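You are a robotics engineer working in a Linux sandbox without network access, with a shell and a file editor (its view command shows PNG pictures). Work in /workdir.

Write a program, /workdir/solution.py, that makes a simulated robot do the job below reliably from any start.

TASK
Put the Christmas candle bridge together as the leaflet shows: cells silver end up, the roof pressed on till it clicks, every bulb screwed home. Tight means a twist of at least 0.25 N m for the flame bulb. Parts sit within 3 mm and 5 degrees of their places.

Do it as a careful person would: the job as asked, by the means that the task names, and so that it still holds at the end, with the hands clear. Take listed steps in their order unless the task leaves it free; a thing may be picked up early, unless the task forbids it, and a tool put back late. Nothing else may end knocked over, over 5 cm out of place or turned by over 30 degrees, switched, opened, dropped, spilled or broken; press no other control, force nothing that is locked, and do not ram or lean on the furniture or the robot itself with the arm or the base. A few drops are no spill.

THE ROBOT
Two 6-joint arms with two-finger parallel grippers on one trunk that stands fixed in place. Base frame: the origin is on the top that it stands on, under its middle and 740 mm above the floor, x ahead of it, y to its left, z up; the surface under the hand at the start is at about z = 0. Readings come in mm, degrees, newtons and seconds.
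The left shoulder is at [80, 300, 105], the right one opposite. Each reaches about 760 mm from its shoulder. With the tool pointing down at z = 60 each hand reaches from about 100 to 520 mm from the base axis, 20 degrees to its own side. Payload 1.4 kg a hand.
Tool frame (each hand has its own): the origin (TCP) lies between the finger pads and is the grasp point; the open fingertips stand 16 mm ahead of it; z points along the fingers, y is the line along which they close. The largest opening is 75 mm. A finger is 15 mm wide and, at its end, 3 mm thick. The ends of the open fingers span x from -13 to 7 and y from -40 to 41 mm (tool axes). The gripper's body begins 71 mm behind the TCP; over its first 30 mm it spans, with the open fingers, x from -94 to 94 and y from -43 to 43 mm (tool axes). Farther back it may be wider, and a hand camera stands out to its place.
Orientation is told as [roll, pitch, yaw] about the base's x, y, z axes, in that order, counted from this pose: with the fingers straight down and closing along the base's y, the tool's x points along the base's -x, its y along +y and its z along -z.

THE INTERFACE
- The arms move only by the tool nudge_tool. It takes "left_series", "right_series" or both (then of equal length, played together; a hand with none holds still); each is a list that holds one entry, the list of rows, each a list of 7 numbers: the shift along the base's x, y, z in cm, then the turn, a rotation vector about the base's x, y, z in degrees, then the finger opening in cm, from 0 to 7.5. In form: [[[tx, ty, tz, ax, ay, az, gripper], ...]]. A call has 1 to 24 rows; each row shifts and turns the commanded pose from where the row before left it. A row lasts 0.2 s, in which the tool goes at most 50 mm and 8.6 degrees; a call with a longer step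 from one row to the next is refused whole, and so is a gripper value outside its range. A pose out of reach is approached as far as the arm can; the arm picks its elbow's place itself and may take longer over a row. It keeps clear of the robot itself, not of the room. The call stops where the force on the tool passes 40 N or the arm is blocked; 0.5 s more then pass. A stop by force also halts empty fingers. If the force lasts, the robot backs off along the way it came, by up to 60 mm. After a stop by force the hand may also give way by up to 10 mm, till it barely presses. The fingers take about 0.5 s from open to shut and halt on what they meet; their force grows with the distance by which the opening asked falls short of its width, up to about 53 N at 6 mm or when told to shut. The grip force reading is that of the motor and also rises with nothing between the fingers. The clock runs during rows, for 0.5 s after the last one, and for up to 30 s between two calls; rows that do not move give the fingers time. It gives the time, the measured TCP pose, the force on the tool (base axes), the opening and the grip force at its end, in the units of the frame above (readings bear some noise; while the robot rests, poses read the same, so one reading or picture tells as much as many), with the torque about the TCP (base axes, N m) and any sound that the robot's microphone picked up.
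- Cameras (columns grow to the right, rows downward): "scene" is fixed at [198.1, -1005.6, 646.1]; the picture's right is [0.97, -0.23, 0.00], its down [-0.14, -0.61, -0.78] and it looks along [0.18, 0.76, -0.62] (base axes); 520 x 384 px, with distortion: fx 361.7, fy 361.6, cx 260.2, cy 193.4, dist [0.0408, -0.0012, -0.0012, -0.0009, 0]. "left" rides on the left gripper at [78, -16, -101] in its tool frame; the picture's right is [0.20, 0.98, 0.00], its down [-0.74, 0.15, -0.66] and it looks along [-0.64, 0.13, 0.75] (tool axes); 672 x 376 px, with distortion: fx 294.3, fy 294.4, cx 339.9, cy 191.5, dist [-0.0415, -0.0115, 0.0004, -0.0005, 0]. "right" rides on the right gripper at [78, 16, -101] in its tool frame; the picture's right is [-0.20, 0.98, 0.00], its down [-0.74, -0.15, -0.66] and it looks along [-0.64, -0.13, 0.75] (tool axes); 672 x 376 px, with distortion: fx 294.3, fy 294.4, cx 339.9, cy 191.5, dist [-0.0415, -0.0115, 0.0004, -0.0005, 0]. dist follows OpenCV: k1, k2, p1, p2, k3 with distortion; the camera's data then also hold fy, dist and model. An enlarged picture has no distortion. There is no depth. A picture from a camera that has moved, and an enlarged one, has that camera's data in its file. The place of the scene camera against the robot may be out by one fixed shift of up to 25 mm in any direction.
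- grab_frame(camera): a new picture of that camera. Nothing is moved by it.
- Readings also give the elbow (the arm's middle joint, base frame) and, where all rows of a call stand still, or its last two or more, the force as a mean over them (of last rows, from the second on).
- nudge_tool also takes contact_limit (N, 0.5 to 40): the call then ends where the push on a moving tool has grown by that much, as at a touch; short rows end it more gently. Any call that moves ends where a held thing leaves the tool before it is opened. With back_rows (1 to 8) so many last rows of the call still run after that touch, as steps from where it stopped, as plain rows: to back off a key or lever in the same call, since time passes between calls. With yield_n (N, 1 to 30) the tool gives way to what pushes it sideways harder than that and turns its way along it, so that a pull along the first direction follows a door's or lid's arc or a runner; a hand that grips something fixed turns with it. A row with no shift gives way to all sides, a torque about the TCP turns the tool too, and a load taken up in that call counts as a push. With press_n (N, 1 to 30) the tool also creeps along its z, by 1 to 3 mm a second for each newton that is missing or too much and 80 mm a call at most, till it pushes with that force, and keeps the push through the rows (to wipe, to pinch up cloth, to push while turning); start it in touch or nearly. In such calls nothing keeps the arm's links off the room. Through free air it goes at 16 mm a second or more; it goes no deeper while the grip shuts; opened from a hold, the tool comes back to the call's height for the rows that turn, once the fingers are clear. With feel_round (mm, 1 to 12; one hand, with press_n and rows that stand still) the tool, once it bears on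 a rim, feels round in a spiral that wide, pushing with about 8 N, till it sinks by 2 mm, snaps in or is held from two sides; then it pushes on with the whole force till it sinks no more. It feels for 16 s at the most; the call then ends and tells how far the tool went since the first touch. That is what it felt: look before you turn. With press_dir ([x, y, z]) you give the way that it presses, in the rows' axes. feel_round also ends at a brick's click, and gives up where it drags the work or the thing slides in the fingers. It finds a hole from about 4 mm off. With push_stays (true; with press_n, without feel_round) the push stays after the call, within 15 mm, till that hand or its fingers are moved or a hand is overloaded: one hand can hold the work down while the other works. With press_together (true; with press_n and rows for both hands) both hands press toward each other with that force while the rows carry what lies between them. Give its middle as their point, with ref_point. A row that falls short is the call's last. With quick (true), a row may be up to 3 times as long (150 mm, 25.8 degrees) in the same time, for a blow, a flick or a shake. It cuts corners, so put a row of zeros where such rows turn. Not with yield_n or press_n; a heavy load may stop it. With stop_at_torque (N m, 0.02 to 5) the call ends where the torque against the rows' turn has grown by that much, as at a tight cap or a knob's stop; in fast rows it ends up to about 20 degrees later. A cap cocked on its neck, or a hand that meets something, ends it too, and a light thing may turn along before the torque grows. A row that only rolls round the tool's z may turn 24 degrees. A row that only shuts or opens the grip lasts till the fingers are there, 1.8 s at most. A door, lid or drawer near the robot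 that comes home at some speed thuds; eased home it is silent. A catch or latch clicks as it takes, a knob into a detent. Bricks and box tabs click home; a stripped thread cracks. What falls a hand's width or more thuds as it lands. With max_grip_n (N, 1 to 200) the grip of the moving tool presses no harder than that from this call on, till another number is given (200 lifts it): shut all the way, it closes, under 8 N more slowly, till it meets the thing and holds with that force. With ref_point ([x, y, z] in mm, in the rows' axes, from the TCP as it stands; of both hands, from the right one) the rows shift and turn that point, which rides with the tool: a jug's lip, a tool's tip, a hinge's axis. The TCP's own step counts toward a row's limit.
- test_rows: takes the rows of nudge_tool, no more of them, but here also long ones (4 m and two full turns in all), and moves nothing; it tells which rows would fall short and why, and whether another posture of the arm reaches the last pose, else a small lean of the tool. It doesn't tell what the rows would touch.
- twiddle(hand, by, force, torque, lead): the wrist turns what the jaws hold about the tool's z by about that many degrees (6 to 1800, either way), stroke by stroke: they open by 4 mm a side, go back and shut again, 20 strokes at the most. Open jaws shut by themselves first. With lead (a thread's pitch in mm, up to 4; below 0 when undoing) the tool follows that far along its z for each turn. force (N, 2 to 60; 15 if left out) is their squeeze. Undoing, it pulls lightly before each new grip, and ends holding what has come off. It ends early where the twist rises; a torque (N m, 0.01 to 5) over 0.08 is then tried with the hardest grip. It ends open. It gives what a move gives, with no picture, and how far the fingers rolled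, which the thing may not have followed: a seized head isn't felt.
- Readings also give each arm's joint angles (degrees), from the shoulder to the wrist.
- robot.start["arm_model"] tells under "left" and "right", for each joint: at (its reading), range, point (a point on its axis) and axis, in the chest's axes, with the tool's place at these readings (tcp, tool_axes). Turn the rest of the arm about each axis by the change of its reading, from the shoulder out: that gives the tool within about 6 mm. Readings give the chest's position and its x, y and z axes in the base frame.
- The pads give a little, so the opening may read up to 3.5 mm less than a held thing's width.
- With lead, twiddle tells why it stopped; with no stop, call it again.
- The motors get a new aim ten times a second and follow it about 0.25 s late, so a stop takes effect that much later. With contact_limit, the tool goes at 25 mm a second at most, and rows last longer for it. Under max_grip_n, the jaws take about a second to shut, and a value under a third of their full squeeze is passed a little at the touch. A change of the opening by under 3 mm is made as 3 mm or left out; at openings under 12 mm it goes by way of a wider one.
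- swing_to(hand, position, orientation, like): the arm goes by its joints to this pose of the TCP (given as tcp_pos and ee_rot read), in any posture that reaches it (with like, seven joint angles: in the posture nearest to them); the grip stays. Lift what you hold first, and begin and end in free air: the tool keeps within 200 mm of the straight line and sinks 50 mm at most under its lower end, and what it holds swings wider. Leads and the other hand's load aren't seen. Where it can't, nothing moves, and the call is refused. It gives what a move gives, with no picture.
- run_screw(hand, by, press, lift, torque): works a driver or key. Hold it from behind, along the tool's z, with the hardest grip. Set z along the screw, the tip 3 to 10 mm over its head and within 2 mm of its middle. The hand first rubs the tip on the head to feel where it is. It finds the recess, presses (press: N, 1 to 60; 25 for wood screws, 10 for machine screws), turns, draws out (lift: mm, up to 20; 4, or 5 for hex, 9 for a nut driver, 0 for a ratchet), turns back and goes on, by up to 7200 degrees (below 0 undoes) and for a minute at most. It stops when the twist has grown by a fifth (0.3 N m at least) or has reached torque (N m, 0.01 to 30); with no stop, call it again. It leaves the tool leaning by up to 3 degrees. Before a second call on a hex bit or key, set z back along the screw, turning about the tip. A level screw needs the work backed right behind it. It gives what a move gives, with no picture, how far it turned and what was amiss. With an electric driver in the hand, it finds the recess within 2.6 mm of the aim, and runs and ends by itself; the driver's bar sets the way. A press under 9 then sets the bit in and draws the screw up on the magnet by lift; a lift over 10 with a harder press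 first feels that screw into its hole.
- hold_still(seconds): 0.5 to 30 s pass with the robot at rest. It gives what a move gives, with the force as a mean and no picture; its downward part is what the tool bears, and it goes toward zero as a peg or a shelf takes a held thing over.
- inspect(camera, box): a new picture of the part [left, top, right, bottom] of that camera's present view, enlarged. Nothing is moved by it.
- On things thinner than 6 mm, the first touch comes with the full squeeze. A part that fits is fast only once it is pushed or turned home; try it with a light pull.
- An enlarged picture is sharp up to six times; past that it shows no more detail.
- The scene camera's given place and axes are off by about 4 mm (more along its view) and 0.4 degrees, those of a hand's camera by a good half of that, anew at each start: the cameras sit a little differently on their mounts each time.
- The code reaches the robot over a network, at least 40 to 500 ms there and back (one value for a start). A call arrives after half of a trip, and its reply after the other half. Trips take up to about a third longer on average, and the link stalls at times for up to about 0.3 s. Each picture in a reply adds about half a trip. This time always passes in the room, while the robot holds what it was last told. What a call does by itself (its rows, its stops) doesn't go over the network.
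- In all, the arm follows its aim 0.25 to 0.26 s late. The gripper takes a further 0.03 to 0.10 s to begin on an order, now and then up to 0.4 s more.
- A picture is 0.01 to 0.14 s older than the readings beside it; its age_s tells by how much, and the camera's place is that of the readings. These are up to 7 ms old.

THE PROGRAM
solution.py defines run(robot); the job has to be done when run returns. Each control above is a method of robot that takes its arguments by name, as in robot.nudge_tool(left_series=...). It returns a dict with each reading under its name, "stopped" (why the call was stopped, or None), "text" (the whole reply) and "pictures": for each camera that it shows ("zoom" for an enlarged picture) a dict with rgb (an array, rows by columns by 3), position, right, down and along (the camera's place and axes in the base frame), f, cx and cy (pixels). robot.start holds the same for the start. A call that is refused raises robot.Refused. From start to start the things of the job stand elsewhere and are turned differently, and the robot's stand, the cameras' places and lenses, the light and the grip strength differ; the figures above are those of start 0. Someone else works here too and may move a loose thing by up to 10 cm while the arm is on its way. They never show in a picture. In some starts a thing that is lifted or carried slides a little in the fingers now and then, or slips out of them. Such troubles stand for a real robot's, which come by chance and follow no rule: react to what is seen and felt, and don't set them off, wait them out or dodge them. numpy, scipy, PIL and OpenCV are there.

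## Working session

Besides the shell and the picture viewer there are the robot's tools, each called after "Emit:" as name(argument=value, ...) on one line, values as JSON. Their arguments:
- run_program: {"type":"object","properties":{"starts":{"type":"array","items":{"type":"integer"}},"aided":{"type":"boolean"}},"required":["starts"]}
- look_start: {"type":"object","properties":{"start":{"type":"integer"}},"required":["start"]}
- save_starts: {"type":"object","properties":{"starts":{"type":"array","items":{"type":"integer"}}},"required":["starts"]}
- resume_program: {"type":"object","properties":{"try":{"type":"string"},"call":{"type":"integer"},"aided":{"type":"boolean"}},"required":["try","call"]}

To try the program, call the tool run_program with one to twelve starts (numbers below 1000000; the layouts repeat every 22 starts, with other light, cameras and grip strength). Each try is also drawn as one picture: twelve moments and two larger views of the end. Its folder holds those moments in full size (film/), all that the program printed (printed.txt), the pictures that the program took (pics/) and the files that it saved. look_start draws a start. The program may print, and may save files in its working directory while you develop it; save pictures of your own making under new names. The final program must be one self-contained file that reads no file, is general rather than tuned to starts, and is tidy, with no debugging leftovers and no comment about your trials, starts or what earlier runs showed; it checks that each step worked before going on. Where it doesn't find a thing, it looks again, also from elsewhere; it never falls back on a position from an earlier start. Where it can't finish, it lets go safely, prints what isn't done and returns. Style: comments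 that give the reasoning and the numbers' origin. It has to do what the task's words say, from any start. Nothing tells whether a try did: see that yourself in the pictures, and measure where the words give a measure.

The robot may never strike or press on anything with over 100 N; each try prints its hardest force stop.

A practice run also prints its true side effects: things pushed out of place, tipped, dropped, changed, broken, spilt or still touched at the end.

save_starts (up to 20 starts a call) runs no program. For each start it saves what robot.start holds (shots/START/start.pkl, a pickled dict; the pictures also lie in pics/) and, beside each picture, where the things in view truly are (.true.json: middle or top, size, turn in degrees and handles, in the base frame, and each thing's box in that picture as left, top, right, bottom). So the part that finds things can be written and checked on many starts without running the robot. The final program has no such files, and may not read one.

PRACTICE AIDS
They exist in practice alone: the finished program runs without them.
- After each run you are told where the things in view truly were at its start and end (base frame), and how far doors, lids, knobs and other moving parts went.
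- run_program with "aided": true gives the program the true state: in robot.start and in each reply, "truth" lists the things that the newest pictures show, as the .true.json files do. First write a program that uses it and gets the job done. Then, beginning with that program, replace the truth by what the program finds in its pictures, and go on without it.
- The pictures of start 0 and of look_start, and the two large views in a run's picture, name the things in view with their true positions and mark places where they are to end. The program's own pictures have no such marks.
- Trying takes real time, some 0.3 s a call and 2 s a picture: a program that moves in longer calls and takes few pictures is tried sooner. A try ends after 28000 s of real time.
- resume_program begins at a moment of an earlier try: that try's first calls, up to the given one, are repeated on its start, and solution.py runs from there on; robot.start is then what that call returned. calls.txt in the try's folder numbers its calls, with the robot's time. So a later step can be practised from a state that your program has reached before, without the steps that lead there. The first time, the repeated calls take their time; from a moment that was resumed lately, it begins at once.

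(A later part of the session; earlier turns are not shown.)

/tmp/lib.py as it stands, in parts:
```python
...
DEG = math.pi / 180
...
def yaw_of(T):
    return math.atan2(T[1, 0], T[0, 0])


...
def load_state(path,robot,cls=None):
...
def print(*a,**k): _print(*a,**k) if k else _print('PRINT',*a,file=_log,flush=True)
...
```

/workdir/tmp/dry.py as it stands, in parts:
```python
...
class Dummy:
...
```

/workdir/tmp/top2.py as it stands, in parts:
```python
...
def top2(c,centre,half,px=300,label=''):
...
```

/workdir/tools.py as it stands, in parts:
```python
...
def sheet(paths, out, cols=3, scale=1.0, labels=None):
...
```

```bash
cd /workdir && cat src/h_crew.py src/f_move.py
```

```text
# ---------------------------------------------------------------- moving about and looking round

def clarity(rays):
    """How well a thing shows at the end of each ray, up to 1: near, and at a slant, since from above a cell is just a dot."""
    distance = np.linalg.norm(rays, axis=-1)
    slant = np.linalg.norm(rays[..., :2], axis=-1) / distance
    return (distance < 680) * np.minimum((380 / distance) ** 2, 1) * np.clip(slant / 0.55, 0.4, 1)


class Crew(Scene):
    """Both arms at the table: one works while the other keeps out of the way."""
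    CRUISE = 75.0  # between two jobs a hand stays above this height: a sleeve on a peg reaches to 74 mm

    def __init__(self, robot):
        super().__init__(robot)
        self.rng, self.album, self.parked = np.random.default_rng(0), [], set()
        self.grid = self.wants = None
        self.perches = {hand: self.lookouts(hand) for hand in self.hands}

    def room(self, hand, without=(), floor=0.0, now=False):
        """The obstacles for one arm, with the other arm where it is parked, or where it is `now`."""
        fixed = [rod(58, (-12, 0, 0), (-12, 0, 115)), rod(30, (22, 0, 60), (-175, 0, 600))]  # the mast between the arms
        for arm in self.hands:
            foot = (arm.base[:3, 3] + arm.foot) * (0.5, 0.5, 0)
            fixed += [rod(50, foot, foot + 140 * EZ), slab(foot - (37, 101, 0), foot + (37, 101, 22))]
            if arm is not hand and (now or arm.parking is not None):
                fixed += arm.prisms(arm.q if now else arm.parking)
        behind = [slab((TABLE[1, 0], -1500, 0), (900, 1500, 1500))]
        if self.leaflet is None:
            behind.append(slab((120, -690, 0), (900, 250, 300)))  # wherever behind the bridge it may stand
        fixed += [(self.site @ T, half, r) for T, half, r in behind]
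        for thing in self.things + [self.leaflet] * bool(self.leaflet):
            if thing not in without and not thing.holder:
                fixed += [(self.where(thing) @ T, half, r) for T, half, r in thing.kind.prisms]
        return Room(hand, fixed, floor)

    def go(self, hand, q, floor=CRUISE, still=3, speed=45.0):
        """Bring an arm to the posture q by a free way."""
        if hand.leeway(q) < 0:
            raise Trouble("out of reach")
        balls = hand.balls(None if hand.load else max(hand.opening, hand.reading("finger_gap")))
        way = find_route(self.room(hand, floor=floor, now=True), hand.q, q, balls, self.rng)
        if way is None and floor > 0:
            way = find_route(self.room(hand, now=True), hand.q, q, balls, self.rng)
        if way is None:
            raise Trouble("no free way")
        self.parked.discard(hand)
        stop = hand.follow(np.array(way[1:]), speed, still)
        if stop:
            raise Trouble(f"the {hand.hand} arm was stopped on its way: {stop}")

    def find_parking(self, hand):
        """A raised posture that is turned outward as far as there is room, with the elbow over the arm's own foot."""
        Q = np.radians([(turn, back, 80 - back, 80, 90, 0) for back in (0, -15, -30) for turn in (-75, -95, -55, -115, -35, -135)])
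        hand.parking = Q[np.argmax(np.minimum(self.room(hand).clearance(Q, hand.balls(75)), 22))]

    def park(self, hand):
        if hand not in self.parked:
            self.go(hand, hand.parking, still=0)
            self.parked.add(hand)

    def use(self, hand):
        for other in self.hands:
            if other is not hand:
                self.park(other)

    def look(self, hand):
        """Take a picture and learn from it. Returns the things seen."""
        data = self.robot.grab_frame(camera=hand.hand)["pictures"][hand.hand]
        pic = self.picture(hand, data)
        seen = self.study(hand, pic)
        if self.leaflet is None:
            self.album.append((hand, [h.q for h in self.hands], hand.reading("finger_gap"), data))
        else:
            self.tick_off(pic)
        return seen

    def look_from(self, hand, q, floor):
        """Look from the posture q; where the arm does not get there, what it sees instead will do."""
        self.use(hand)
        with contextlib.suppress(Trouble):
            self.go(hand, q, floor)
        self.look(hand)

    def look_at(self, hand, X):
        q = self.best_view(hand, X[None], np.ones(1), 130)[0]
        if q is not None:
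            self.look_from(hand, q, 110)

    def enlarged(self, hand, X, size):
        """A picture of what lies within `size` mm of the points X."""
        whole = hand.lens()
        uv = whole.project(np.atleast_2d(X))
        half = np.ptp(uv, axis=0) / 2 + size * whole.scale(np.atleast_2d(X)[0])
        half = np.clip(max(half[0] / whole.w, half[1] / whole.h), 0.09, 0.41) * np.array([whole.w, whole.h])
        middle = np.clip((uv.min(0) + uv.max(0)) / 2, half + 1, (whole.w, whole.h) - half - 1)
        box = [int(a) for a in (*(middle - half), *(middle + half))]
        return self.picture(hand, self.robot.inspect(camera=hand.hand, box=box)["pictures"]["zoom"])

    def measure_fingers(self, hand):
        """Find the fingertips in the first pictures: the camera sits some 2 mm differently on its mount each time."""
        views = []
        for *_, data in [entry for entry in self.album if entry[0] is hand]:
            pic = Picture(data, self.gains[hand.hand])
            pic.T = pose()
            pic.covered[int(pic.c[1] + 0.34 * pic.f):] = 1  # farther back the fingers' shape is only roughly modelled
            views.append((pic, []))
        fit = fit_edges(views, fingers(hand.reading("finger_gap")), hand.tcp, spread(2, 0.15), (12, 8, 5, 3, 2))
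        if fit.share > 0.5:
            hand.tcp = fit.T

    def table_points(self):
        """Points spread over the part of the table that an arm can reach."""
        grid = np.stack(np.meshgrid(*(np.arange(lo + 15, hi, 30.0) for lo, hi in TABLE.T), [10.0]), -1).reshape(-1, 3)
        X = apply(self.site, grid)
        keep = np.min([np.linalg.norm(X - hand.foot, axis=1) for hand in self.hands], 0) < 760
        if self.leaflet:
            keep &= LEAFLET.pieces[0].distance(apply(inv(self.leaflet.T), X)) > 0
        return X[keep]

    def lookouts(self, hand):
        """Postures, but for the first joint, in which the camera looks down from 270 to 480 mm; few of all postures do."""
        Q = np.radians(self.rng.uniform((0, -45, 45, 35, 40, -112), (0, 40, 130, 84, 140, 112), (25000, 6)))
        eye = hand.forward(Q) @ hand.camera
        return Q[(eye[:, 2, 2] < -0.72) & (eye[:, 2, 3] > 270) & (eye[:, 2, 3] < 480)]

    def best_view(self, hand, X, wants, floor, with_bridge=False):
        """The posture that shows most of the wanted points X at little travel: it, its worth, and how well each point shows."""
        Q = self.rng.choice(self.perches[hand], 900)
        Q[:, 0] = np.radians(self.rng.uniform(-115, 85, len(Q)))
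        eye, lens = hand.eye(Q), hand.lens()
        keep = (eye @ hand.tcp)[:, 2, 3] > floor + 35

        def showing(eyes, points):
            C = apply(inv(eyes), points)
            return lens.shows(lens.pixels(C), 25) * clarity(points - eyes[:, None, :3, 3])

        if with_bridge:
            keep &= (showing(eye, apply(self.bridge.T, STEPS)) > 0).sum(1) >= 4
        Q, shown = Q[keep][:300], showing(eye[keep][:300], X)
        worth = shown @ wants / (1 + length(Q - hand.q) / 1500) * (length(Q - hand.q) > 60)
        room, order = self.room(hand, floor=floor), np.argsort(-worth)
        for some in (order[i:i + 30] for i in range(0, len(order), 30)):
            for k in some[room.clearance(Q[some], hand.balls()) > 25]:
                return Q[k], worth[k], shown[k]
        return None, 0.0, None

    def tick_off(self, pic):
        """Lower the wish to look again at the points of the table that this picture shows bare or explained."""
        uv = pic.project(self.grid)
        ok = pic.shows(uv, 10)
        u, v = np.round(uv[ok]).astype(int).T
        odd = pic.grown(pic.grown(~(pic.shades["table"] | self.explained(pic)), -1), 10)
        self.wants[ok] *= 1 - clarity(self.grid[ok] - pic.T[:3, 3]) * np.where(odd[v, u], 0.15, 0.9)

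    def all_found(self):
        return all(len(self.loose(kind)) + sum(t.kind is kind for t in self.placed()) >= kind.count for kind in PARTS + HOLDERS)

    def search(self, near=None, least=0, most=40):
        """Look over the table from ever new places, first round the point `near`, until no part is missing."""
        if near is not None:
            self.wants = 0.02 + (np.linalg.norm((self.grid - near)[:, :2], axis=1) < 130)
        for k in range(most):
            if k >= least and self.all_found():
                break
            # A thing that was seen only once or twice counts for as much as a hand's breadth of unseen table.
            unsure = [apply(t.T, t.kind.centre) for t in self.things if t.sightings < 3]
            X, wants = np.vstack([self.grid, *unsure]), np.r_[self.wants, np.full(len(unsure), 12 * self.wants.max())]
            views = {hand: self.best_view(hand, X, wants, 130) for hand in self.hands}
            hand = max(views, key=lambda h: views[h][1] * (0.5 if h in self.parked else 1))
            q, _, shown = views[hand]
            if q is not None:
                self.look_from(hand, q, 110)
                self.wants *= 1 - 0.3 * shown[:len(self.grid)]

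    def rise(self):
        """Lift both hands blindly. They start at the top of what they reach with the fingers down, so they also lean outward."""
        for hand in self.hands:
            T, outward = hand.aim, rot(EZ * hand.sign * hand.q[0])
            hand.send([turned(shifted(T, 12 * k * EZ), outward @ EY * -3.2 * k * DEG, T[:3, 3] + 12 * k * EZ) for k in range(1, 11)], 0)

    def spot_bridge(self):
        """Look from high up until the bridge is found. These postures are drawn back and turned inward, so nothing is near."""
        for hand in self.hands[::-1]:
            home = hand.q
            for turn in (22, 45, 0):
                hand.follow(np.radians([[max(turn, hand.q[0] / DEG * (turn == 0)), -15, 92, 84, 62, 90]]), still=3)
                data = self.robot.grab_frame(camera=hand.hand)["pictures"][hand.hand]
                self.gains[hand.hand] = balance(data)
                pic = self.picture(hand, data)
                T, score = find_bridge(pic)
                if score > 0.33:
                    self.bridge = self.add(BRIDGE, T)
                    if self.track(hand, pic, self.bridge, T):
                        self.site = self.bridge.T
                        return
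                    self.forget(self.bridge)
            hand.follow(home[None], still=0)
        raise Trouble("the bridge is nowhere to be seen")

    def survey(self):
        """Calibrate both arms on the bridge, then find everything else."""
        self.rise()
        self.spot_bridge()
        for hand in self.hands:
            self.find_parking(hand)
        X = self.table_points()
        # The leaflet stands behind the bridge; its front edge has to be seen before anything goes lower.
        wants = 1.0 + 3 * (np.abs(apply(inv(self.site), X)[:, 0] - 100) < 70)
        for hand in self.hands[::-1]:
            self.use(hand)
            for k in range(7):
                q, _, shown = self.best_view(hand, X, wants, 215, with_bridge=k < 5)
                if q is not None:
                    self.look_from(hand, q, 190)
                    wants *= 1 - 0.6 * shown
                if k == 1:
                    self.measure_fingers(hand)
                    hand.set_opening(0, rows=1)  # shut fingers hide less
            self.site = self.bridge.T
        self.review()
        self.search()

    def review(self):
        """Go through the first pictures again, now that it is known where they were taken from."""
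        now = {hand: hand.q for hand in self.hands}

        def pictures():
            for hand, postures, opening, data in self.album:
                for arm, q in zip(self.hands, postures):
                    self.belief.arrive(arm, q)
                yield hand, self.picture(hand, data, opening)

        self.find_leaflet(pic for _, pic in pictures())
        self.grid = self.table_points()
        self.wants = np.ones(len(self.grid))
        for hand, pic in pictures():
            self.study(hand, pic)
            self.tick_off(pic)
        for hand, q in now.items():
            self.belief.arrive(hand, q)


# ---------------------------------------------------------------- moving an arm

class Trouble(Exception):
    """A step did not work; the job looks at where things are now and goes on from there."""


class Hand(Arm):
    """An arm that moves. Its angles q are those of the links: the motors' readings with the gears' play taken out."""
    # Both measured by stepping each joint to and fro: a motor stays this far behind its aim, and a link behind its motor.
    STICK = np.radians([0.04, 0.2, 0.17, 0.39, 0.35, 0.35])
    PLAY = np.radians([0.13, 0.13, 0.13, 0.09, 0.09, 0.1])

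    def __init__(self, robot, hand, belief):
        super().__init__(robot.start, hand)
        self.robot, self.belief, self.reply = robot, belief, robot.start
        belief.add(self, np.diag(self.DOUBT ** 2))
        self.aim, self.motors, self.flank = read_pose(robot.start, hand), self.q, np.zeros(6)
        self.opening, self.load, self.parking, self.heard = 75.0, None, None, ""
        self.adrift = self.barred = False
        self.first_picture = Picture(robot.start["pictures"][hand])
        self.mount = pose((78.2, 16.2 * self.sign, -100.6), self.camera[:3, :3])  # as the pictures' data have it
        self.bias = (self.aim @ self.mount - self.first_picture.given)[:3, 3]

    def reading(self, name):
        return np.array(self.reply[f"{self.hand}_{name}"], float)

    def lens(self, pic=None, opening=None):
        """A picture told where it was taken from and where the fingers are in it; or a stand-in, to see what one would show."""
        pic = pic or self.first_picture
        pic.T = self.eye()
        own = fingers(self.reading("finger_gap") if opening is None else opening) + CARRIAGE
        pic.covered = pic.grown(pic.paint(pic.blank(), own, self.tool()), 2)
        return pic

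    def play(self, q, flank):
        """A link lags the way its motor last went, unless its weight holds it against one flank."""
        return self.PLAY * np.clip(self.terms(q)[3] / 0.15 - flank, -1, 1)

    def send(self, aims, still=2, **options):
        """Play one row for each aim, then rows at rest. Returns why the arm stopped, or None."""
        steps = [gap(A, B) for A, B in zip([self.aim] + aims, aims)] + [np.zeros(6)] * still
        rows = [[*(s[:3] / 10), *np.degrees(s[3:]), float(self.opening) / 10] for s in steps]
        for i in range(0, len(rows), 24):
            self.reply = self.robot.nudge_tool(**{self.hand + "_series": [rows[i:i + 24]]}, **options)
            stop = self.note(aims[i:i + 24])
            if stop:
                return stop
        return None

    def note(self, aims):
        """Take in the reply to a move. After a stop, or a row that fell short, the next rows count from where the tool is."""
        self.heard += str(self.reply.get("heard") or "")
        stop = self.reply["stopped"] or ("out of reach" if "out of reach" in self.reply["text"] else None)
        self.barred = "robot's body" in self.reply["text"]
        if stop:
            self.reply = self.robot.hold_still(seconds=0.7)  # such a reply comes while the arm still moves
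            aims, self.aim, self.adrift = [], read_pose(self.reply, self.hand), True
        motors = self.inverse(read_pose(self.reply, self.hand))
        way = [motors]
        if aims:
            self.aim = aims[-1]
            way = self.inverse(np.array(aims))
            way = way + (motors - way[-1]) * np.linspace(0, 1, len(way) + 1)[1:, None]
        for q in way:
            self.flank = np.clip(self.flank + (q - self.motors) / self.PLAY, -1, 1)
            self.motors = q
        self.belief.arrive(self, motors + self.play(motors, self.flank))
        return stop

    def note_picture(self, pic):
        """Now and then an arm creeps on by a millimetre or two after its move; a picture tells the readings of its own moment."""
        self.motors = self.inverse(shifted(pic.given, self.bias) @ inv(self.mount))
        self.belief.arrive(self, self.motors + self.play(self.motors, self.flank))

    def aims_for(self, Q):
        """The poses to command so that the links pass through Q: each joint is led by what friction and play take."""
        lead = np.clip((self.inverse(self.aim) - self.motors) / self.STICK, -1, 1)
        flank, last, aims = self.flank, self.q, []
        for q in Q:
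            lead = np.clip(lead + (q - last) / (0.15 * DEG), -1, 1)
            flank = np.clip(flank + (q - last) / (0.15 * DEG), -1, 1)
            aims.append(self.forward(np.clip(q - self.play(q, flank) + lead * self.STICK, *self.limits.T)))
            last = q
        return aims

    def follow(self, Q, speed=45.0, still=2, **options):
        """Go along the postures Q at `speed` mm a row at most, easing in and out of the corners. This ends within about 2 mm."""
        way = np.vstack([self.q, Q])
        way = way[np.r_[True, length(np.diff(way, axis=0)) > 1e-6]]
        if len(way) < 2:
            return None
        at = np.r_[0, np.cumsum(length(np.diff(way, axis=0)))]
        heads = unit(np.diff(way, axis=0) * LEVERS)
        corners = at[np.r_[True, (heads[1:] * heads[:-1]).sum(1) < 0.94, True]]
        fine = np.linspace(0, at[-1], int(at[-1] / 4) + 3)
        T = self.forward(np.array([np.interp(fine, at, x) for x in way.T]).T)
        shift = np.linalg.norm(np.diff(T[:, :3, 3], axis=0), axis=1)
        turn = np.linalg.norm(np.diff(T[:, :3, :3], axis=0), axis=(1, 2)) / math.sqrt(2)
        eased = np.sqrt(15 ** 2 + 50 * np.abs(fine[1:, None] - corners).min(1))
        # A row may be 50 mm and 8.6 degrees; the rest is left for the lead against friction.
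        rows = np.r_[0, np.cumsum(np.max([shift / min(speed, 42), turn / (6.5 * DEG), np.diff(fine) / eased], 0))]
        marks = np.interp(np.linspace(0, rows[-1], math.ceil(rows[-1]) + 1)[1:], rows, fine)
        aims = self.aims_for(np.array([np.interp(marks, at, x) for x in way.T]).T)
        stop = self.send(in_short_steps(self.aim, aims), still, **options)
        if still and not stop:
            # The robot does not tell where a press left its aim; where a free move ends shows it.
            astray = gap(T[-1], self.forward(self.q))
            if norm(astray[:3]) > (20 if self.adrift else 7) or norm(astray[3:]) > 3 * DEG:
                self.aim, self.adrift = moved(self.aim, astray), True
                return "it ended far from its aim"
            self.aim, self.adrift = shifted(self.aim, astray[:3] * (1.0 if self.adrift else 0.25)), False
        return stop

    def line(self, start, goal, step=6.0):
        """The postures along a straight way of the tool, without its beginning."""
        move = gap(start, goal)
        count = math.ceil(max(norm(move[:3]) / step, norm(move[3:]) / (3 * DEG), 1))
        return self.solve(np.array([moved(start, move * s) for s in np.arange(1, count + 1) / count]))

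    def turn_joints(self, dq):
        """Add a small turn of the joints to the aim as it is. Calls that may yield run more smoothly, and scatter half as much."""
        T = self.forward(np.linspace(self.motors, self.motors + dq, int(length(dq) / 5) + 2))
        stop = self.send([moved(self.aim, gap(T[0], row)) for row in T[1:]], yield_n=30)
        if stop:
            raise Trouble(f"the {self.hand} hand was stopped: {stop}")

    def shift(self, X, d):
        """Shift the point X, which rides with the tool, by d. The wrist rests: it sticks for 3 mm whenever it turns back."""
        _, points, axes = self.links(self.q)
        self.turn_joints(np.r_[np.linalg.solve(cross(axes[:3], X - points[:3]).T, d), 0, 0, 0])

    def settle(self, goal, within):
        """Shift until the point between the pads is where the goal puts it, or the hand has met something just short of there."""
        free = max(self.reading("ft_force")[2], 0)
        for k in range(7):
            miss = goal[:3, 3] - self.tool()[:3, 3]
            if norm(miss) < within + 0.2 * k or norm(miss) > 15 or k == 6 or self.reading("ft_force")[2] > free + 6:
                break
            self.shift(self.tool()[:3, 3], miss)
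        if norm(miss) > 3.5:
            raise Trouble(f"the {self.hand} hand does not get to its place")

    def swing(self, T, height):
        """The shoulder's turn that lifts the pose T by this height, and where that leaves it.

        The work is about level with the shoulder, so this is nearly straight up, and no other joint's sticking bends the way."""
        _, points, axes = self.links(self.q)
        turn = height / cross(axes[1], T[:3, 3] - points[1])[2]
        return turn * np.eye(6)[1], turned(T, axes[1] * turn, points[1])

    def downward(self):
        """Straight down, as the readings have it."""
        return (self.forward(self.q)[:3, :3] @ self.tool()[:3, :3].T @ -EZ).tolist()

    def press(self, force, rows=4):
        """Creep down, by about a third of a millimetre for each row and newton, until the tool pushes with this force."""
        way, before = np.array(self.downward()), read_pose(self.reply, self.hand)
        self.reply = self.robot.nudge_tool(**{self.hand + "_series": [[[0] * 6 + [self.opening / 10]] * rows]},
                                           press_n=force, press_dir=way.tolist())
        went = gap(before, read_pose(self.reply, self.hand))[:3] @ way
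        self.note([shifted(self.aim, way * (went + force / 4 * (not self.adrift)))])
        self.adrift = True
        return went

    def lean_on(self, depth):
        """Put the aim so much lower: the soft arm then pushes on what it holds with about a newton for each millimetre."""
        self.send([shifted(self.aim, depth * np.array(self.downward()))], 0)

    def twist(self, X, turn):
        """Turn about the upright through X. Returns the torque against the turn."""
        start = self.tool()
        shares = np.linspace(0, 1, math.ceil(abs(turn) / (7 * DEG)) + 1)
        T = self.forward(self.solve(np.array([turned(start, EZ * turn * s, X) for s in shares])))
        if np.isnan(T).any():
            raise Trouble("the turn is out of reach")
        stop = self.send([moved(self.aim, gap(T[0], row)) for row in T[1:]])
        if stop:
            raise Trouble(f"the {self.hand} hand was stopped: {stop}")
        return -np.sign(turn) * self.reading("ft_torque")[2]

    def set_opening(self, opening, force=200, rows=3):
        self.opening = opening
        self.send([], rows, max_grip_n=force)

    def balls(self, opening=None):
        """The hand and its load as balls in the tool's axes."""
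        balls = hand_balls(self.sign, self.reading("finger_gap") if opening is None else opening)
        return balls if self.load is None else np.vstack([balls, self.load.kind.balls_at(self.load.grip)])

    def prisms(self, q):
        """This arm in the posture q, as an obstacle to the other."""
        eye, points, axes = self.links(q)
        links = [(pose(c), np.array([0, 0, 44.0]), 44.0) for c in arm_balls(points, axes)[0]]
        return links + [(eye @ self.tcp @ T, half, r) for T, half, r in (slab((-94, -62, -200), (100, 62, -50)),
                                                                       slab((-60, -50, -50), (30, 50, 30)))]


def in_short_steps(start, aims):
    """The same aims, with more put between wherever a step would be too long for one row."""
    short = []
    for aim in aims:
        step = gap(start, aim)
        count = int(max(norm(step[:3]) / 49, norm(step[3:]) / (8.4 * DEG))) + 1
        short += [moved(start, step * k / count) for k in range(1, count)] + [aim]
        start = aim
    return short
```

```bash
cd /workdir && cat src/k_fit.py src/c_things.py; cat tmp/plan1.py; cat tmp/top2.py
```

```text
# ---------------------------------------------------------------- fitting a part to the bridge

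class Fitter(Handler):
    """Parts have 0.7 mm of play and a move scatters by half of that, so each is lined up by sight and set down softly."""
    HOVER = 3.5
    TIGHT = 0.4  # N m: the 0.25 asked for, and what the reading may be off by

    def __init__(self, robot):
        super().__init__(robot)
        self.parts = {}  # for each goal, the thing that has been left on or in its seat

    def offset(self, hand, goal):
        """The held part's pose in the axes of its place."""
        return inv(self.bridge.T @ goal.place) @ self.where(hand.load)

    def engaged(self, hand, goal):
        """Whether the held part is some way onto or into its seat."""
        x, y, z = self.offset(hand, goal)[:3, 3]
        return math.hypot(x, y) < 5 and z < goal.depth - 2.8

    def jolt(self):
        """The bridge stands loose, so a touch may have moved it a little."""
        self.belief.loosen(self.bridge, spread((0.7, 0.7, 0), (0, 0, 0.2)))

    def view(self, hand, X, size):
        """An enlarged picture round the points X, fitted to the bridge, so that the arm's errors drop out of what it shows."""
        for again in (False, True):
            pic = self.enlarged(hand, X, size)
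            H, S = self.belief.seen_from(hand, self.bridge)
            fit = self.fit(pic, self.bridge, S)
            if fit.hits >= 10 and fit.share >= 0.55:
                self.belief.absorb(H, S, gap(self.bridge.T, fit.T), fit.info)
                pic.T = hand.eye()
                break
            if fit.total < 60:  # too little of it shows to tell
                break
            if not again:
                self.belief.loosen(self.bridge, spread((4, 4, 0), (0, 0, 1)))
                if self.bridge not in self.look(hand):
                    raise Trouble("the bridge is not where it was")
        return pic

    def sight(self, hand, goal):
        """Measure the held part and its seat in one picture. True if the part was found."""
        thing = hand.load
        self.check_load(hand)
        X = [apply(self.bridge.T @ goal.place, goal.depth * EZ), apply(self.where(thing), thing.kind.centre)]
        return self.watch(hand, self.view(hand, X, thing.kind.radius + 2))

    def approach(self, hand, goal):
        """Bring the part over its seat; if it has slid in the fingers on the way, the hand takes another posture."""
        thing = hand.load
        for _ in range(3):
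            grip = thing.grip
            cost, tools = self.fitting(hand, thing.hold, goal, inv(grip)[None])
            if not cost.min() < 40:
                break
            self.go(hand, hand.solve(shifted(tools[0, cost[0].argmin()], goal.rise * EZ)))
            self.check_load(hand)
            bridge = self.bridge.T
            self.look(hand)
            if not self.sight(hand, goal):
                break
            slid, pushed = gap(grip, thing.grip), gap(bridge, self.bridge.T)
            if norm(slid[:3]) < 3 and norm(slid[3:]) < 4 * DEG and norm(pushed[:3]) < 8:
                return
        raise Trouble(f"the {thing.kind.name} cannot be fitted as it is held")

    def line_up(self, hand, goal, bias):
        """Bring the part just above its seat: upright, and so that the shoulder's turn lands it within half a millimetre.

        It is taken to be `bias` away from where it looks to be. Returns its pose."""
        for k in range(9):
            T = shifted(self.where(hand.load), bias)
            mouth = self.bridge.T @ goal.place @ pose(goal.depth * EZ)
            period = math.pi if goal.kind is ROOF else 1e-6
            mouth = mouth @ pose(R=rot(EZ * period * round(yaw_of(inv(mouth) @ T) / period)))
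            height = T[2, 3] - mouth[2, 3]
            landing, hover = gap(hand.swing(T, -height)[1], mouth), hand.swing(mouth, self.HOVER)[1]
            upright = norm(landing[3:]) < (1.8 + 0.3 * k) * DEG
            if k == 8 or upright and norm(landing[:2]) < 0.45 + 0.05 * k and 0.5 < height < 2 * self.HOVER:
                return T
            if not upright or norm(gap(T, hover)[:3]) > 10:
                self.straight(hand, hand.swing(mouth, self.SHORT + 1)[1] @ inv(T) @ hand.tool())
            else:
                hand.shift(T[:3, 3], gap(T, hover)[:3])
            self.sight(hand, goal)

    def lower(self, hand, goal, T):
        """Swing the part down from its pose T until it is 4 mm past the seat's mouth, or the hand feels it stand on something.

        Returns how far down it was told to go, and whether it stands."""
        free, told = max(hand.reading("ft_force")[2], 0), 0.0
        for drop in (T[2, 3] - apply(self.bridge.T @ goal.place, goal.depth * EZ)[2] + 2.5, 2.5, 2.5):
            hand.turn_joints(hand.swing(T, -drop)[0])
            told, stands = told + drop, hand.reading("ft_force")[2] > free + 4
            if stands or self.offset(hand, goal)[2, 3] < goal.depth - 4:
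                break
        self.jolt()
        if stands or goal.kind not in (CELL, SLEEVE):  # these two sit firmly in the fingers; the others may have tipped unfelt
            self.sight(hand, goal)
        return told, stands

    def push(self, hand, goal, force):
        left = self.offset(hand, goal)[2, 3]
        hand.press(force, int(np.clip(3.5 * left / force + 4, 4, 24)))
        self.jolt()
        self.sight(hand, goal)

    def thread(self, hand, goal):
        """Bring the held part to its seat, and onto or into it. If it lands on the rim, it is tried again a little to one side."""
        thing = hand.load
        self.approach(hand, goal)
        # A picture tells least about how far away a part is, so the tries differ mostly in that. Once it has stood on the rim,
        # its true height is known, and with it how far it is off along the line of sight. Blur makes wide parts look farther.
        errors = [-0.5 * (goal.kind in (DISH, SLEEVE))]
        for away, aside in ((0, 0), (0, 0), (0, 0), (0.8, 0), (-0.8, 0), (0, 0.6), (0, -0.6), (1.6, 0), (-1.6, 0)):
            ray = self.where(thing)[:3, 3] - hand.eye()[:3, 3]
            ahead, slope = unit(ray * (1, 1, 0)), -ray[2] / norm(ray[:2])
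            bias = (np.median(errors[-3:]) + away) * ahead + aside * cross(EZ, ahead)
            told, stands = self.lower(hand, goal, self.line_up(hand, goal, bias))
            if self.engaged(hand, goal) and goal.depth < 10:
                return
            if self.engaged(hand, goal):
                self.push(hand, goal, 8)
                if self.offset(hand, goal)[2, 3] < goal.depth - 7:
                    return
                self.lift(hand, 14)
            else:
                T = self.offset(hand, goal)
                if stands and slope > 0.4 and goal.kind in (CELL, DISH, SLEEVE):
                    height = T[2, 3] + 7.5 * angle(T[:3, 2], EZ) + 0.3 - goal.depth  # of the edge that it stands on
                    errors.append(np.clip(height / slope, -3, 3))
                hand.turn_joints(hand.swing(self.where(thing), told + 2)[0])  # friction takes 2 mm at the turn
            self.sight(hand, goal)
        raise Trouble(f"the {thing.kind.name} does not go in")

    def push_home(self, hand, goal):
        """Push ever harder, up to what the firmest push fit takes, until the part is down or, for the roof, has clicked."""
        hardest = 0
        for force in (8, 14) + (20, 25, 30) * (goal.kind in (CELL, ROOF)):
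            if "snap" in hand.heard if goal.kind is ROOF else self.offset(hand, goal)[2, 3] < 1.8:
                break
            if force > 10:
                hand.set_opening(0, 2.2 * force)
            self.push(hand, goal, force)
            hardest = force
        if hardest > 10:
            hand.press(2)  # or the hand would sink as it opens

    def examine(self, hand, goal, heights):
        """Look for a part on or in the seat, near these heights over its place. Returns its pose in the place's axes, or None."""
        kind, seat = goal.kind, self.bridge.T @ goal.place
        pic = self.view(hand, apply(seat, kind.centre + np.outer([min(heights), max(heights)], EZ)), kind.radius + 14)
        things, self.things = self.things, [t for t in self.things if t is not self.parts[goal]]
        found, best = None, 0.55
        for height in heights:
            trial = Thing(kind, self.bridge.T @ goal.place @ pose(height * EZ))
            fit = self.fit(pic, trial, spread((0.7, 0.7, 2.5), (3, 3, 1)), pieces=kind.on_bridge)
            plain = fit.hits >= 40 and fit.share > 0.8
            if fit.share > best and (plain or fit.hits >= 20 and self.colours(pic, trial, fit.T)[0] > 0.5):
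                found, best = inv(self.bridge.T @ goal.place) @ fit.T, fit.share + 0.1
        self.things = things
        return found

    def let_go(self, hand, goal):
        """Leave the part at its seat, and see how it sits there: in its place, a bulb ready to be turned, or still loose.

        Before it is given up as gone, it is sought all along the seat and from other sides."""
        thing, height = hand.load, np.clip(self.offset(hand, goal)[2, 3], 0, goal.depth)
        self.parts[goal], thing.place, thing.holder, hand.load = thing, shifted(goal.place, height * EZ), None, None
        heights, found = [height] if goal.kind is BULB or height < 3 else [0, height], None
        hand.set_opening(min(thing.hold.width + 8, 75))
        self.lift(hand)
        for k in range(4):
            with contextlib.suppress(Trouble):
                if k > 1:
                    self.look_at(hand, apply(self.where(thing), goal.kind.centre))
                found = self.examine(hand, goal, np.arange(0, goal.depth + 3, 4.5) if k else heights)
            if found is not None:
                break
        if found is None:
            self.forget(self.parts.pop(goal))
        elif found[2, 3] < (6.5 if goal.kind is BULB else 2.6) and angle(found[:3, 2], EZ) < (10 if goal.kind is BULB else 5) * DEG:
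            thing.place = shifted(goal.place, found[2, 3] * EZ * (goal.kind is BULB))
        else:
            self.set_free(thing, self.bridge.T @ goal.place @ found, 1.5, 2)

    def seated(self, goal):
        return goal in self.parts and self.parts[goal].place is not None

    def screw(self, goal):
        """Turn a bulb that stands in its socket until it is tight.

        The torque is limited by the grip: the pads slip on the glass at about 0.017 N m for each newton."""
        bulb, rise = self.parts[goal], 22.0
        hand, row, column, stroke = self.strokes(bulb, rise)

        def around(turn=0.0):
            T = self.where(bulb)
            return turned(SCREWING.tools(T)[row, column], -EZ * turn, T[:3, 3])

        def gauge():
            self.jolt()
            found = self.examine(hand, goal, [(inv(goal.place) @ bulb.place)[2, 3]])
            if found is not None:
                bulb.place = shifted(goal.place, found[2, 3] * EZ)
            return (inv(goal.place) @ bulb.place)[2, 3]

        self.use(hand)
        hand.opening = 42
        self.go(hand, hand.solve(shifted(around(), rise * EZ)))
        self.look(hand)
        height = gauge()
        self.straight(hand, around())
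        force, running, turned_by = SCREWING.force, [0.05], 0.0
        while turned_by < 5 * 2 * math.pi:
            parts = 1 if height > 1.5 else math.ceil(stroke / (50 * DEG))  # near home it is felt more often
            hand.settle(around(), 1.4)
            hand.set_opening(0, force)
            if not self.holds(hand, SCREWING):
                raise Trouble("the fingers did not close on the bulb")
            axis, torques = apply(hand.tool() @ inv(SCREWING.grips[row]), 0 * EZ), []
            hand.lean_on(6)  # this makes the thread take, and holds the loose bridge down against the twist
            # The joints' friction is in the reading too; the free turns tell how much of it.
            while len(torques) < parts and sum(t > 0.15 for t in torques) < 2 and max(torques, default=0) <= self.TIGHT:
                torques.append(hand.twist(axis, -stroke / parts) - np.median(running))
            running += [t + np.median(running) for t in torques if t < 0.15]
            turn = stroke * len(torques) / parts
            turned_by += turn
            hand.lean_on(-6)
            hand.set_opening(SCREWING.width + 10)
            height = gauge()
            if max(torques) > self.TIGHT:
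                if height > 1.8:
                    raise Trouble("the bulb jams before it is home")
                hand.set_opening(42, rows=1)
                self.lift(hand)
                return
            force += 9 * (sum(t > 0.15 for t in torques) > 1)
            self.straight(hand, *(around(turn * s) for s in np.linspace(1, 0, 16)[1:]))
        raise Trouble("the bulb does not come tight")


# ---------------------------------------------------------------- the things (sizes fitted to enlarged pictures, mm)

class Kind:
    """A kind of thing, with its origin in the middle of its foot and z up its axis.

    pieces are what it shows, close what it shows when enlarged, prisms what it takes up, and shade its colour class.
    Each rest is a way that it can lie on the table: a pose, and the turn about the upright after which it looks the
    same again (0: it is round)."""

    def __init__(self, name, count, shade, pieces, prisms, rests, close=None):
        self.name, self.count, self.shade, self.pieces, self.prisms = name, count, shade, pieces, prisms
        self.rests, self.seats = rests, ()
        self.close = self.on_bridge = close or pieces
        self.body = [s for s in pieces if s.colour in (pieces[0].colour, "silver")]
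        corners = np.vstack([s.corners for s in pieces])
        self.low, self.high = corners.min(0), corners.max(0)
        self.centre, self.radius = (self.low + self.high) / 2, norm(self.high - self.low) / 2
        rng, body = np.random.default_rng(0), pieces[0]
        self.face = np.prod(np.sort(np.ptp(body.corners, axis=0))[1:])
        a, b = body.corners[rng.integers(len(body.corners), size=(2, 48))]
        self.inside = body.centre + 0.85 * (a + rng.random((48, 1)) * (b - a) - body.centre)

    def balls_at(self, T):
        """Balls that fill it out when it is carried at the pose T."""
        size = self.high - self.low
        r = size.min() / 2
        counts = np.ceil((size - 2 * r) / r - 0.1).astype(int) + 1
        X = np.stack(np.meshgrid(*map(np.linspace, self.low + r, self.high - r, counts)), -1).reshape(-1, 3)
        if self.rests[0][1] == 0 and size[0] > size[2]:
            X = ring(size[0] / 2 - r, r, 12)
        return np.c_[apply(T, X), np.full(len(X), r * 1.1)]


def lowest(kind, T):
    return min(apply(T, s.corners)[:, 2].min() for s in kind.pieces)


def lying(radius):
    return pose((0, 0, radius), rot(EY * math.pi / 2))


def holder(name, half, height, seats, more, prisms=()):
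    lo, hi = (-half[0], -half[1], 0), (*half, height)
    kind = Kind(name, 1, "wood", [block(lo, hi, "wood", 1), *more], [slab(lo, hi), *prisms], [(pose(), math.pi)])
    kind.seats = seats
    return kind


# The bridge's axes: origin on the table under the middle post, x away from the cottage, y along the row.
STEPS = [np.array([0.0, 72.0 * k, 88.0 - 24.0 * abs(k)]) for k in range(-2, 3)]
POST, PLATE_TOP, EAVES, LIP = 66.0, 17.8, 45.4, 52.0
COTTAGE = np.array([-69.8, 0, 0])
CELL_HOLES = [COTTAGE + (0, y, LIP) for y in (-16, 16)]

RED_PARTS = [block((-97, -189, 1.1), (29, 189, PLATE_TOP), "red", 1.5)] + [
    block((-23.3, y - 35.4, 14), (23.3, y + 35.4, z), "red", 1.5) for _, y, z in STEPS]
WHITE_PARTS = [block(COTTAGE + (-20.8, -33.9, PLATE_TOP), COTTAGE + (20.8, 33.9, EAVES), "white"),
               block(COTTAGE + (-17.4, -30.2, EAVES), COTTAGE + (17.4, 30.2, LIP), "white")]
BRIDGE = Kind("bridge", 1, "red",
              RED_PARTS + WHITE_PARTS + [lathe([(7, 0), (7, POST)], "dark", s) for s in STEPS]
              + [Rim(s + EZ * POST, 5.5, "dark") for s in STEPS] + [Rim(c, 7.6, "dark") for c in CELL_HOLES],
              [slab(s.corners.min(0), s.corners.max(0)) for s in RED_PARTS + WHITE_PARTS]
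              + [rod(7, s, s + EZ * POST) for s in STEPS], [(pose(), 2 * math.pi)])

# From afar the sides of a cell's silver end only mirror their surroundings.
CELL_SHAFT, CELL_END = lathe([(6.9, 0), (6.9, 33.4)], "green"), [(6.9, 48.1), (6.4, 48.8)]
CELL = Kind("cell", 2, "cell", [CELL_SHAFT, lathe([(6.9, 33.4), (6.9, 47.6)]), lathe([(6.9, 47.6), *CELL_END], "silver")],
            [rod(7, (0, 0, 0), (0, 0, 50))], [(pose(), 0), (lying(7), 2 * math.pi)],
            [CELL_SHAFT, lathe([(6.9, 33.4), *CELL_END], "silver")])
ROOF = Kind("roof", 1, "dark",
            [Solid([(x, y, z) for x, z in ((-21.2, 0), (21.2, 0), (-21.2, 24.3), (21.2, 24.3), (0, 40.7))
                    for y in (-34.2, 34.2)], "slate")],
            [slab((-21.2, -34.2, 0), (21.2, 34.2, 29)), slab((-13, -34.2, 0), (13, 34.2, 41))], [(pose(), math.pi)])
DISH_WALL, DISH_MOUTH = [(16, 0), (20.85, 1.9), (20.9, 12)], Rim((0, 0, 12), 19.04, "any")
DISH_RIMS = [Rim((0, 0, 12), 20.9, "yellow"), DISH_MOUTH, Rim((0, 0, 3), 7.78, "any", mouth=DISH_MOUTH)]
DISH = Kind("dish", 5, "warm", [lathe(DISH_WALL, "yellow")], [rod(21, (0, 0, 0), (0, 0, 12))], [(pose(), 0)],
            [lathe(DISH_WALL, "yellow"), *DISH_RIMS])
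DISH.on_bridge = [lathe(DISH_WALL), *DISH_RIMS[:2]]  # there its wall mirrors the red
SLEEVE = Kind("sleeve", 5, "white",
              [lathe([(10.85, 0.4), (10.85, 61.6)], "white"), Rim((0, 0, 61.8), 7.7, "dark"), Rim((0, 0, 0.2), 7.7, "dark", -1)],
              [rod(11, (0, 0, 0), (0, 0, 62))], [(pose(), 0), (lying(11), math.pi)])
GLASS = lathe([(7.1, 9.6), (9.5, 13.8), (10.3, 20), (10.3, 27.7), (7.8, 37.6), (4.9, 45), (1.25, 54)], "yellow")
THREAD = [(2.8, 0.35), (4.26, 2), (4.26, 9.6)]
BULB = Kind("bulb", 5, "warm", [GLASS, lathe(THREAD)],
            [rod(4.5, (0, 0, 0), (0, 0, 54)), rod(10.4, (0, 0, 10), (0, 0, 33)), rod(8.5, (0, 0, 33), (0, 0, 44))],
            [(lying(10.3), 2 * math.pi)], [GLASS, lathe(THREAD, "silver")])
BULB.on_bridge = BULB.pieces
PARTS = (CELL, ROOF, DISH, SLEEVE, BULB)

ROW = 47.8 * np.arange(-2, 3)
HOLDERS = (holder("bulb strip", (22, 119), 17.8, [(BULB, (0, y, 9)) for y in ROW], [Rim((0, y, 17.8), 4.9, "dark") for y in ROW]),
           holder("peg strip", (21.4, 119), 11.8, [(SLEEVE, (0, y, 12)) for y in ROW],
                  [lathe([(6.4, 11.8), (6.4, 33.1)], "wood", (0, y, 0)) for y in ROW], [rod(6.5, (0, y, 0), (0, y, 33.5)) for y in ROW]),
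           holder("cell block", (19.9, 42), 22.1, [(CELL, (0, y, 5)) for y in (-21, 21)],
                  [Rim((0, y, 22.1), 7.7, "dark") for y in (-21, 21)]))
BULB_STRIP, PEG_STRIP = HOLDERS[:2]

# The leaflet stands like a tent; its origin is in the middle of the front edge. Sizes include 8 mm to spare.
LEAFLET = Kind("leaflet", 1, "white", [Solid([(x, y, z) for x, z in ((-8, 0), (148, 273), (160, 273), (260, 0))
                                             for y in (-221, 221)])],
               [(pose((0, 0, 0), rot(EY * 30 * DEG)) @ T, half, r) for T, half, r in [slab((-7, -221, -10), (60, 221, 312))]]
               + [slab((120, -221, 0), (260, 221, 200))], [(pose(), 2 * math.pi)])
TABLE = np.array([(-470, -690), (350, 690)])  # in the bridge's axes; a wall stands behind its far edge

# A finger's sections: z, the x of its two edges, and the y of its two faces counted from the pad.
FINGER = np.array([(16, 6.5, -5.6, -0.1, 2.9), (-10.1, 7, -27.3, 0.5, 6.8), (-53.9, 8, -55.3, 2.8, 24), (-70, 8.4, -72, 2, 24)])
LINK = Kind("stretch of an arm", 0, None, [lathe([(30, -42), (46, -15), (46, 15), (30, 42)])], [], [])
CARRIAGE = [block((-94, -46, -100), (16, 46, -66))]


def fingers(opening):
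    pieces = []
    for side in (-1, 1):
        cuts = [[(x, side * (opening / 2 + y), z) for x in (near, far) for y in (inner, outer)]
                for z, near, far, inner, outer in FINGER]
        pieces += [Solid(cuts[0] + cuts[1], "dark"), Solid(cuts[1] + cuts[2] + cuts[3], "dark")]
    return pieces
from rs import *
def lean_of(G): return round(math.degrees(math.atan2(-G[2,0],-G[2,2])))
for s in sys.argv[1:]:
    c=load_state(f'states/s{s}.pkl' if s.isdigit() else s,Dummy(0),Job); c.parts={}; c.dead_ends=0; t0=time.time(); out=[]
    for goal in GOALS:
        for leg in range(8):
            if not c.loose(goal.kind): out.append(goal.name+' none'); break
            try: (hand,t,hold,P,G),st=c.plan(goal)
            except Trouble: out.append(f'{goal.name} FAIL {[t.T[:3,3].round().tolist() for t in c.loose(goal.kind)]}'); break
            cost=c.effort(hand,(t.T@G)[None],RISE,hold.width+12,c.room(hand,[t]))[0]; G=inv(P)@G; t.holder=hand; t.grip=inv(G)
            f=c.fitting(hand,hold,goal,G[None])[0].min() if t.kind is goal.kind else np.inf; via=np.inf
            if st is not None:
                l,tools=c.laying(hand,hold,st,G[None]); via=l.min(initial=np.inf)
            t.holder=None; sk=round(angle(P[:3,2]*np.sign(P[2,2]),EZ)/DEG); e='E'*(hold.liked is None)+t.kind.name*(t.kind is not goal.kind)
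            if f<=via:
                (cost+f>3) and out.append(f'{goal.name[0]+goal.name[-1]} {hand.hand[0]}{lean_of(G)} {cost:.0f}+{f:.0f}'+f' sk{sk}'*(sk>0)); t.place=goal.place; break
            k=np.unravel_index(l.argmin(),l.shape); t.T=st[0][k[0]]; out.append(f'[{e}{hand.hand[0]}{lean_of(G)} {cost:.0f}'+f' sk{sk}'*(sk>0)+']')
    print(s,f'{time.time()-t0:.0f}s',' | '.join(out),flush=True)
from top import *
def top2(c,centre,half,px=300,label=''):
    im=top(c,centre,half,px,label); k=px/2/half
    f=lambda X:np.c_[px/2-(X[:,1]-centre[1])*k,px/2-(X[:,0]-centre[0])*k]
    for h in c.hands:
        F=h.base[:3,3]
        for (a,b),col in (((40,106),(0,160,0)),((52,128),(0,140,255))):
            cv2.polylines(im,[f(F[:2]+np.array([(a,b),(-a,b),(-a,-b),(a,-b)])).round().astype(np.int32)],True,col,1)
        for r in (50,72): cv2.circle(im,tuple(f(F[None])[0].round().astype(int).tolist()),int(r*k),(0,0,255),1)
    cv2.circle(im,tuple(f(np.array([[-12,0.]]))[0].round().astype(int).tolist()),int(58*k),(0,0,255),1)
    return im
if __name__=='__main__':
    ims=[]; L=eval(sys.argv[1])
    for s,X,h in L:
        c=load_state(f'states/s{s}.pkl',Dummy(0),Planner); ims.append(top2(c,X,h))
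    sheet(ims,'tmp/a.png',4,1,labels=[str(l[0]) for l in L])
```

```bash
cd /workdir && cat tmp/top.py | head -40; cat > tmp/t68.py <<'E'
from top2 import *
ims=[]
for p,X,h in (('runs/033_start68/state1300.pkl',(350,-380),80),('runs/033_start68/state1316.pkl',(350,-380),80),('states/s2.pkl',(350,-380),160),('states/s20.pkl',(350,0),520)):
    c=load_state(p,Dummy(0),Planner); ims.append(top2(c,X,h,450))
    for t in c.things:
        if t.place is None and t.kind.name in('bulb','bulb strip'): print(p[-14:],t.kind.name,t.T[:3,3].round(1),t.T[:3,2].round(2),round(yaw_of(t.T)/DEG))
sheet(ims,'tmp/a.png',2,1)
E
./py tmp/t68.py
```

```text
from rs import *
def top(c,centre,half,px=300,label=''):
    im=np.full((px,px,3),235,np.uint8); k=px/2/half
    f=lambda X:np.c_[px/2-(X[:,1]-centre[1])*k,px/2-(X[:,0]-centre[0])*k]
    col={'red':(60,60,200),'white':(255,255,255),'dark':(60,60,60),'wood':(120,170,210),'yellow':(0,200,255),'green':(60,160,60)}
    L=[(apply(c.where(t),s.corners),s) for t in c.things+[c.leaflet] for s in t.kind.pieces if isinstance(s,Solid)]
    for X,s in sorted(L,key=lambda a:a[0][:,2].max()*(a[0][:,2].max()<200)):
        h=cv2.convexHull(np.round(f(X)*8).astype(np.int32)); cv2.fillConvexPoly(im,h,col.get(s.colour,(170,170,170)),cv2.LINE_AA,3); cv2.polylines(im,[h],True,(0,0,0),1,cv2.LINE_AA,3)
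    for h in c.hands: cv2.line(im,tuple(f(h.foot[None])[0].astype(int).tolist()),tuple(f((np.r_[centre,0]+unit(h.foot*(1,1,0)-np.r_[centre,0])*half*.6)[None])[0].astype(int).tolist()),(255,0,0),1)
    cv2.putText(im,label,(3,14),0,.5,(0,0,0)); return im
if __name__=='__main__':
    ims=[]
    for s,X in [(5,(380,-680)),(1,(430,-660)),(4,(342,-535)),(4,(341,-708)),(9,(480,-630)),(20,(690,-400)),(20,(699,-594)),(0,(351,-591)),(11,(402,-590)),(2,(343,-387))]:
        c=load_state(f'states/s{s}.pkl',Dummy(0),Planner); ims.append(top(c,X,110))
    sheet(ims,'tmp/a.png',5,1,labels='5 1 4 4 9 20 20 0 11 2'.split())
/state1300.pkl bulb strip [ 380.9 -332.2   -0. ] [-0.  0.  1.] 1
/state1300.pkl bulb [ 344.6 -409.3   10.3] [ 0.1   0.99 -0.01] -101
/state1316.pkl bulb strip [ 381.1 -332.1   -0. ] [-0.  0.  1.] 1
/state1316.pkl bulb [ 353.5 -359.2   10.4] [-0.11 -0.99  0.  ] -163
states/s2.pkl bulb [ 171.4 -319.3   10.3] [ 0.99 -0.12  0.  ] -50
states/s2.pkl bulb strip [ 378.8 -331.3   -0. ] [-0.  0.  1.] 0
states/s2.pkl bulb [ 197.7 -247.    10.5] [0.99 0.13 0.  ] -25
states/s2.pkl bulb [ 287.4 -250.1   10.5] [-0.85 -0.53  0.  ] -165
states/s2.pkl bulb [ 396.5 -486.2   10.3] [ 0.41 -0.91  0.  ] -128
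states/s2.pkl bulb [ 346.5 -361.6   10.5] [-0.03 -1.    0.  ] -89
states/s20.pkl bulb [ 749.2 -404.2   10.6] [-0.89  0.46  0.  ] 118
states/s20.pkl bulb [ 561.5 -414.9   10.5] [-0.85  0.53  0.  ] 135
states/s20.pkl bulb strip [ 632.7 -398.5   -0. ] [-0. -0.  1.] 40
states/s20.pkl bulb [ 728.3 -581.1   10.3] [-0.94 -0.34  0.  ] -95
states/s20.pkl bulb [ 656.5 -373.8   10.3] [-0.69  0.72  0.  ] 116
states/s20.pkl bulb [ 340.8 -309.9   10.4] [ 0.5  -0.87  0.  ] -66
```

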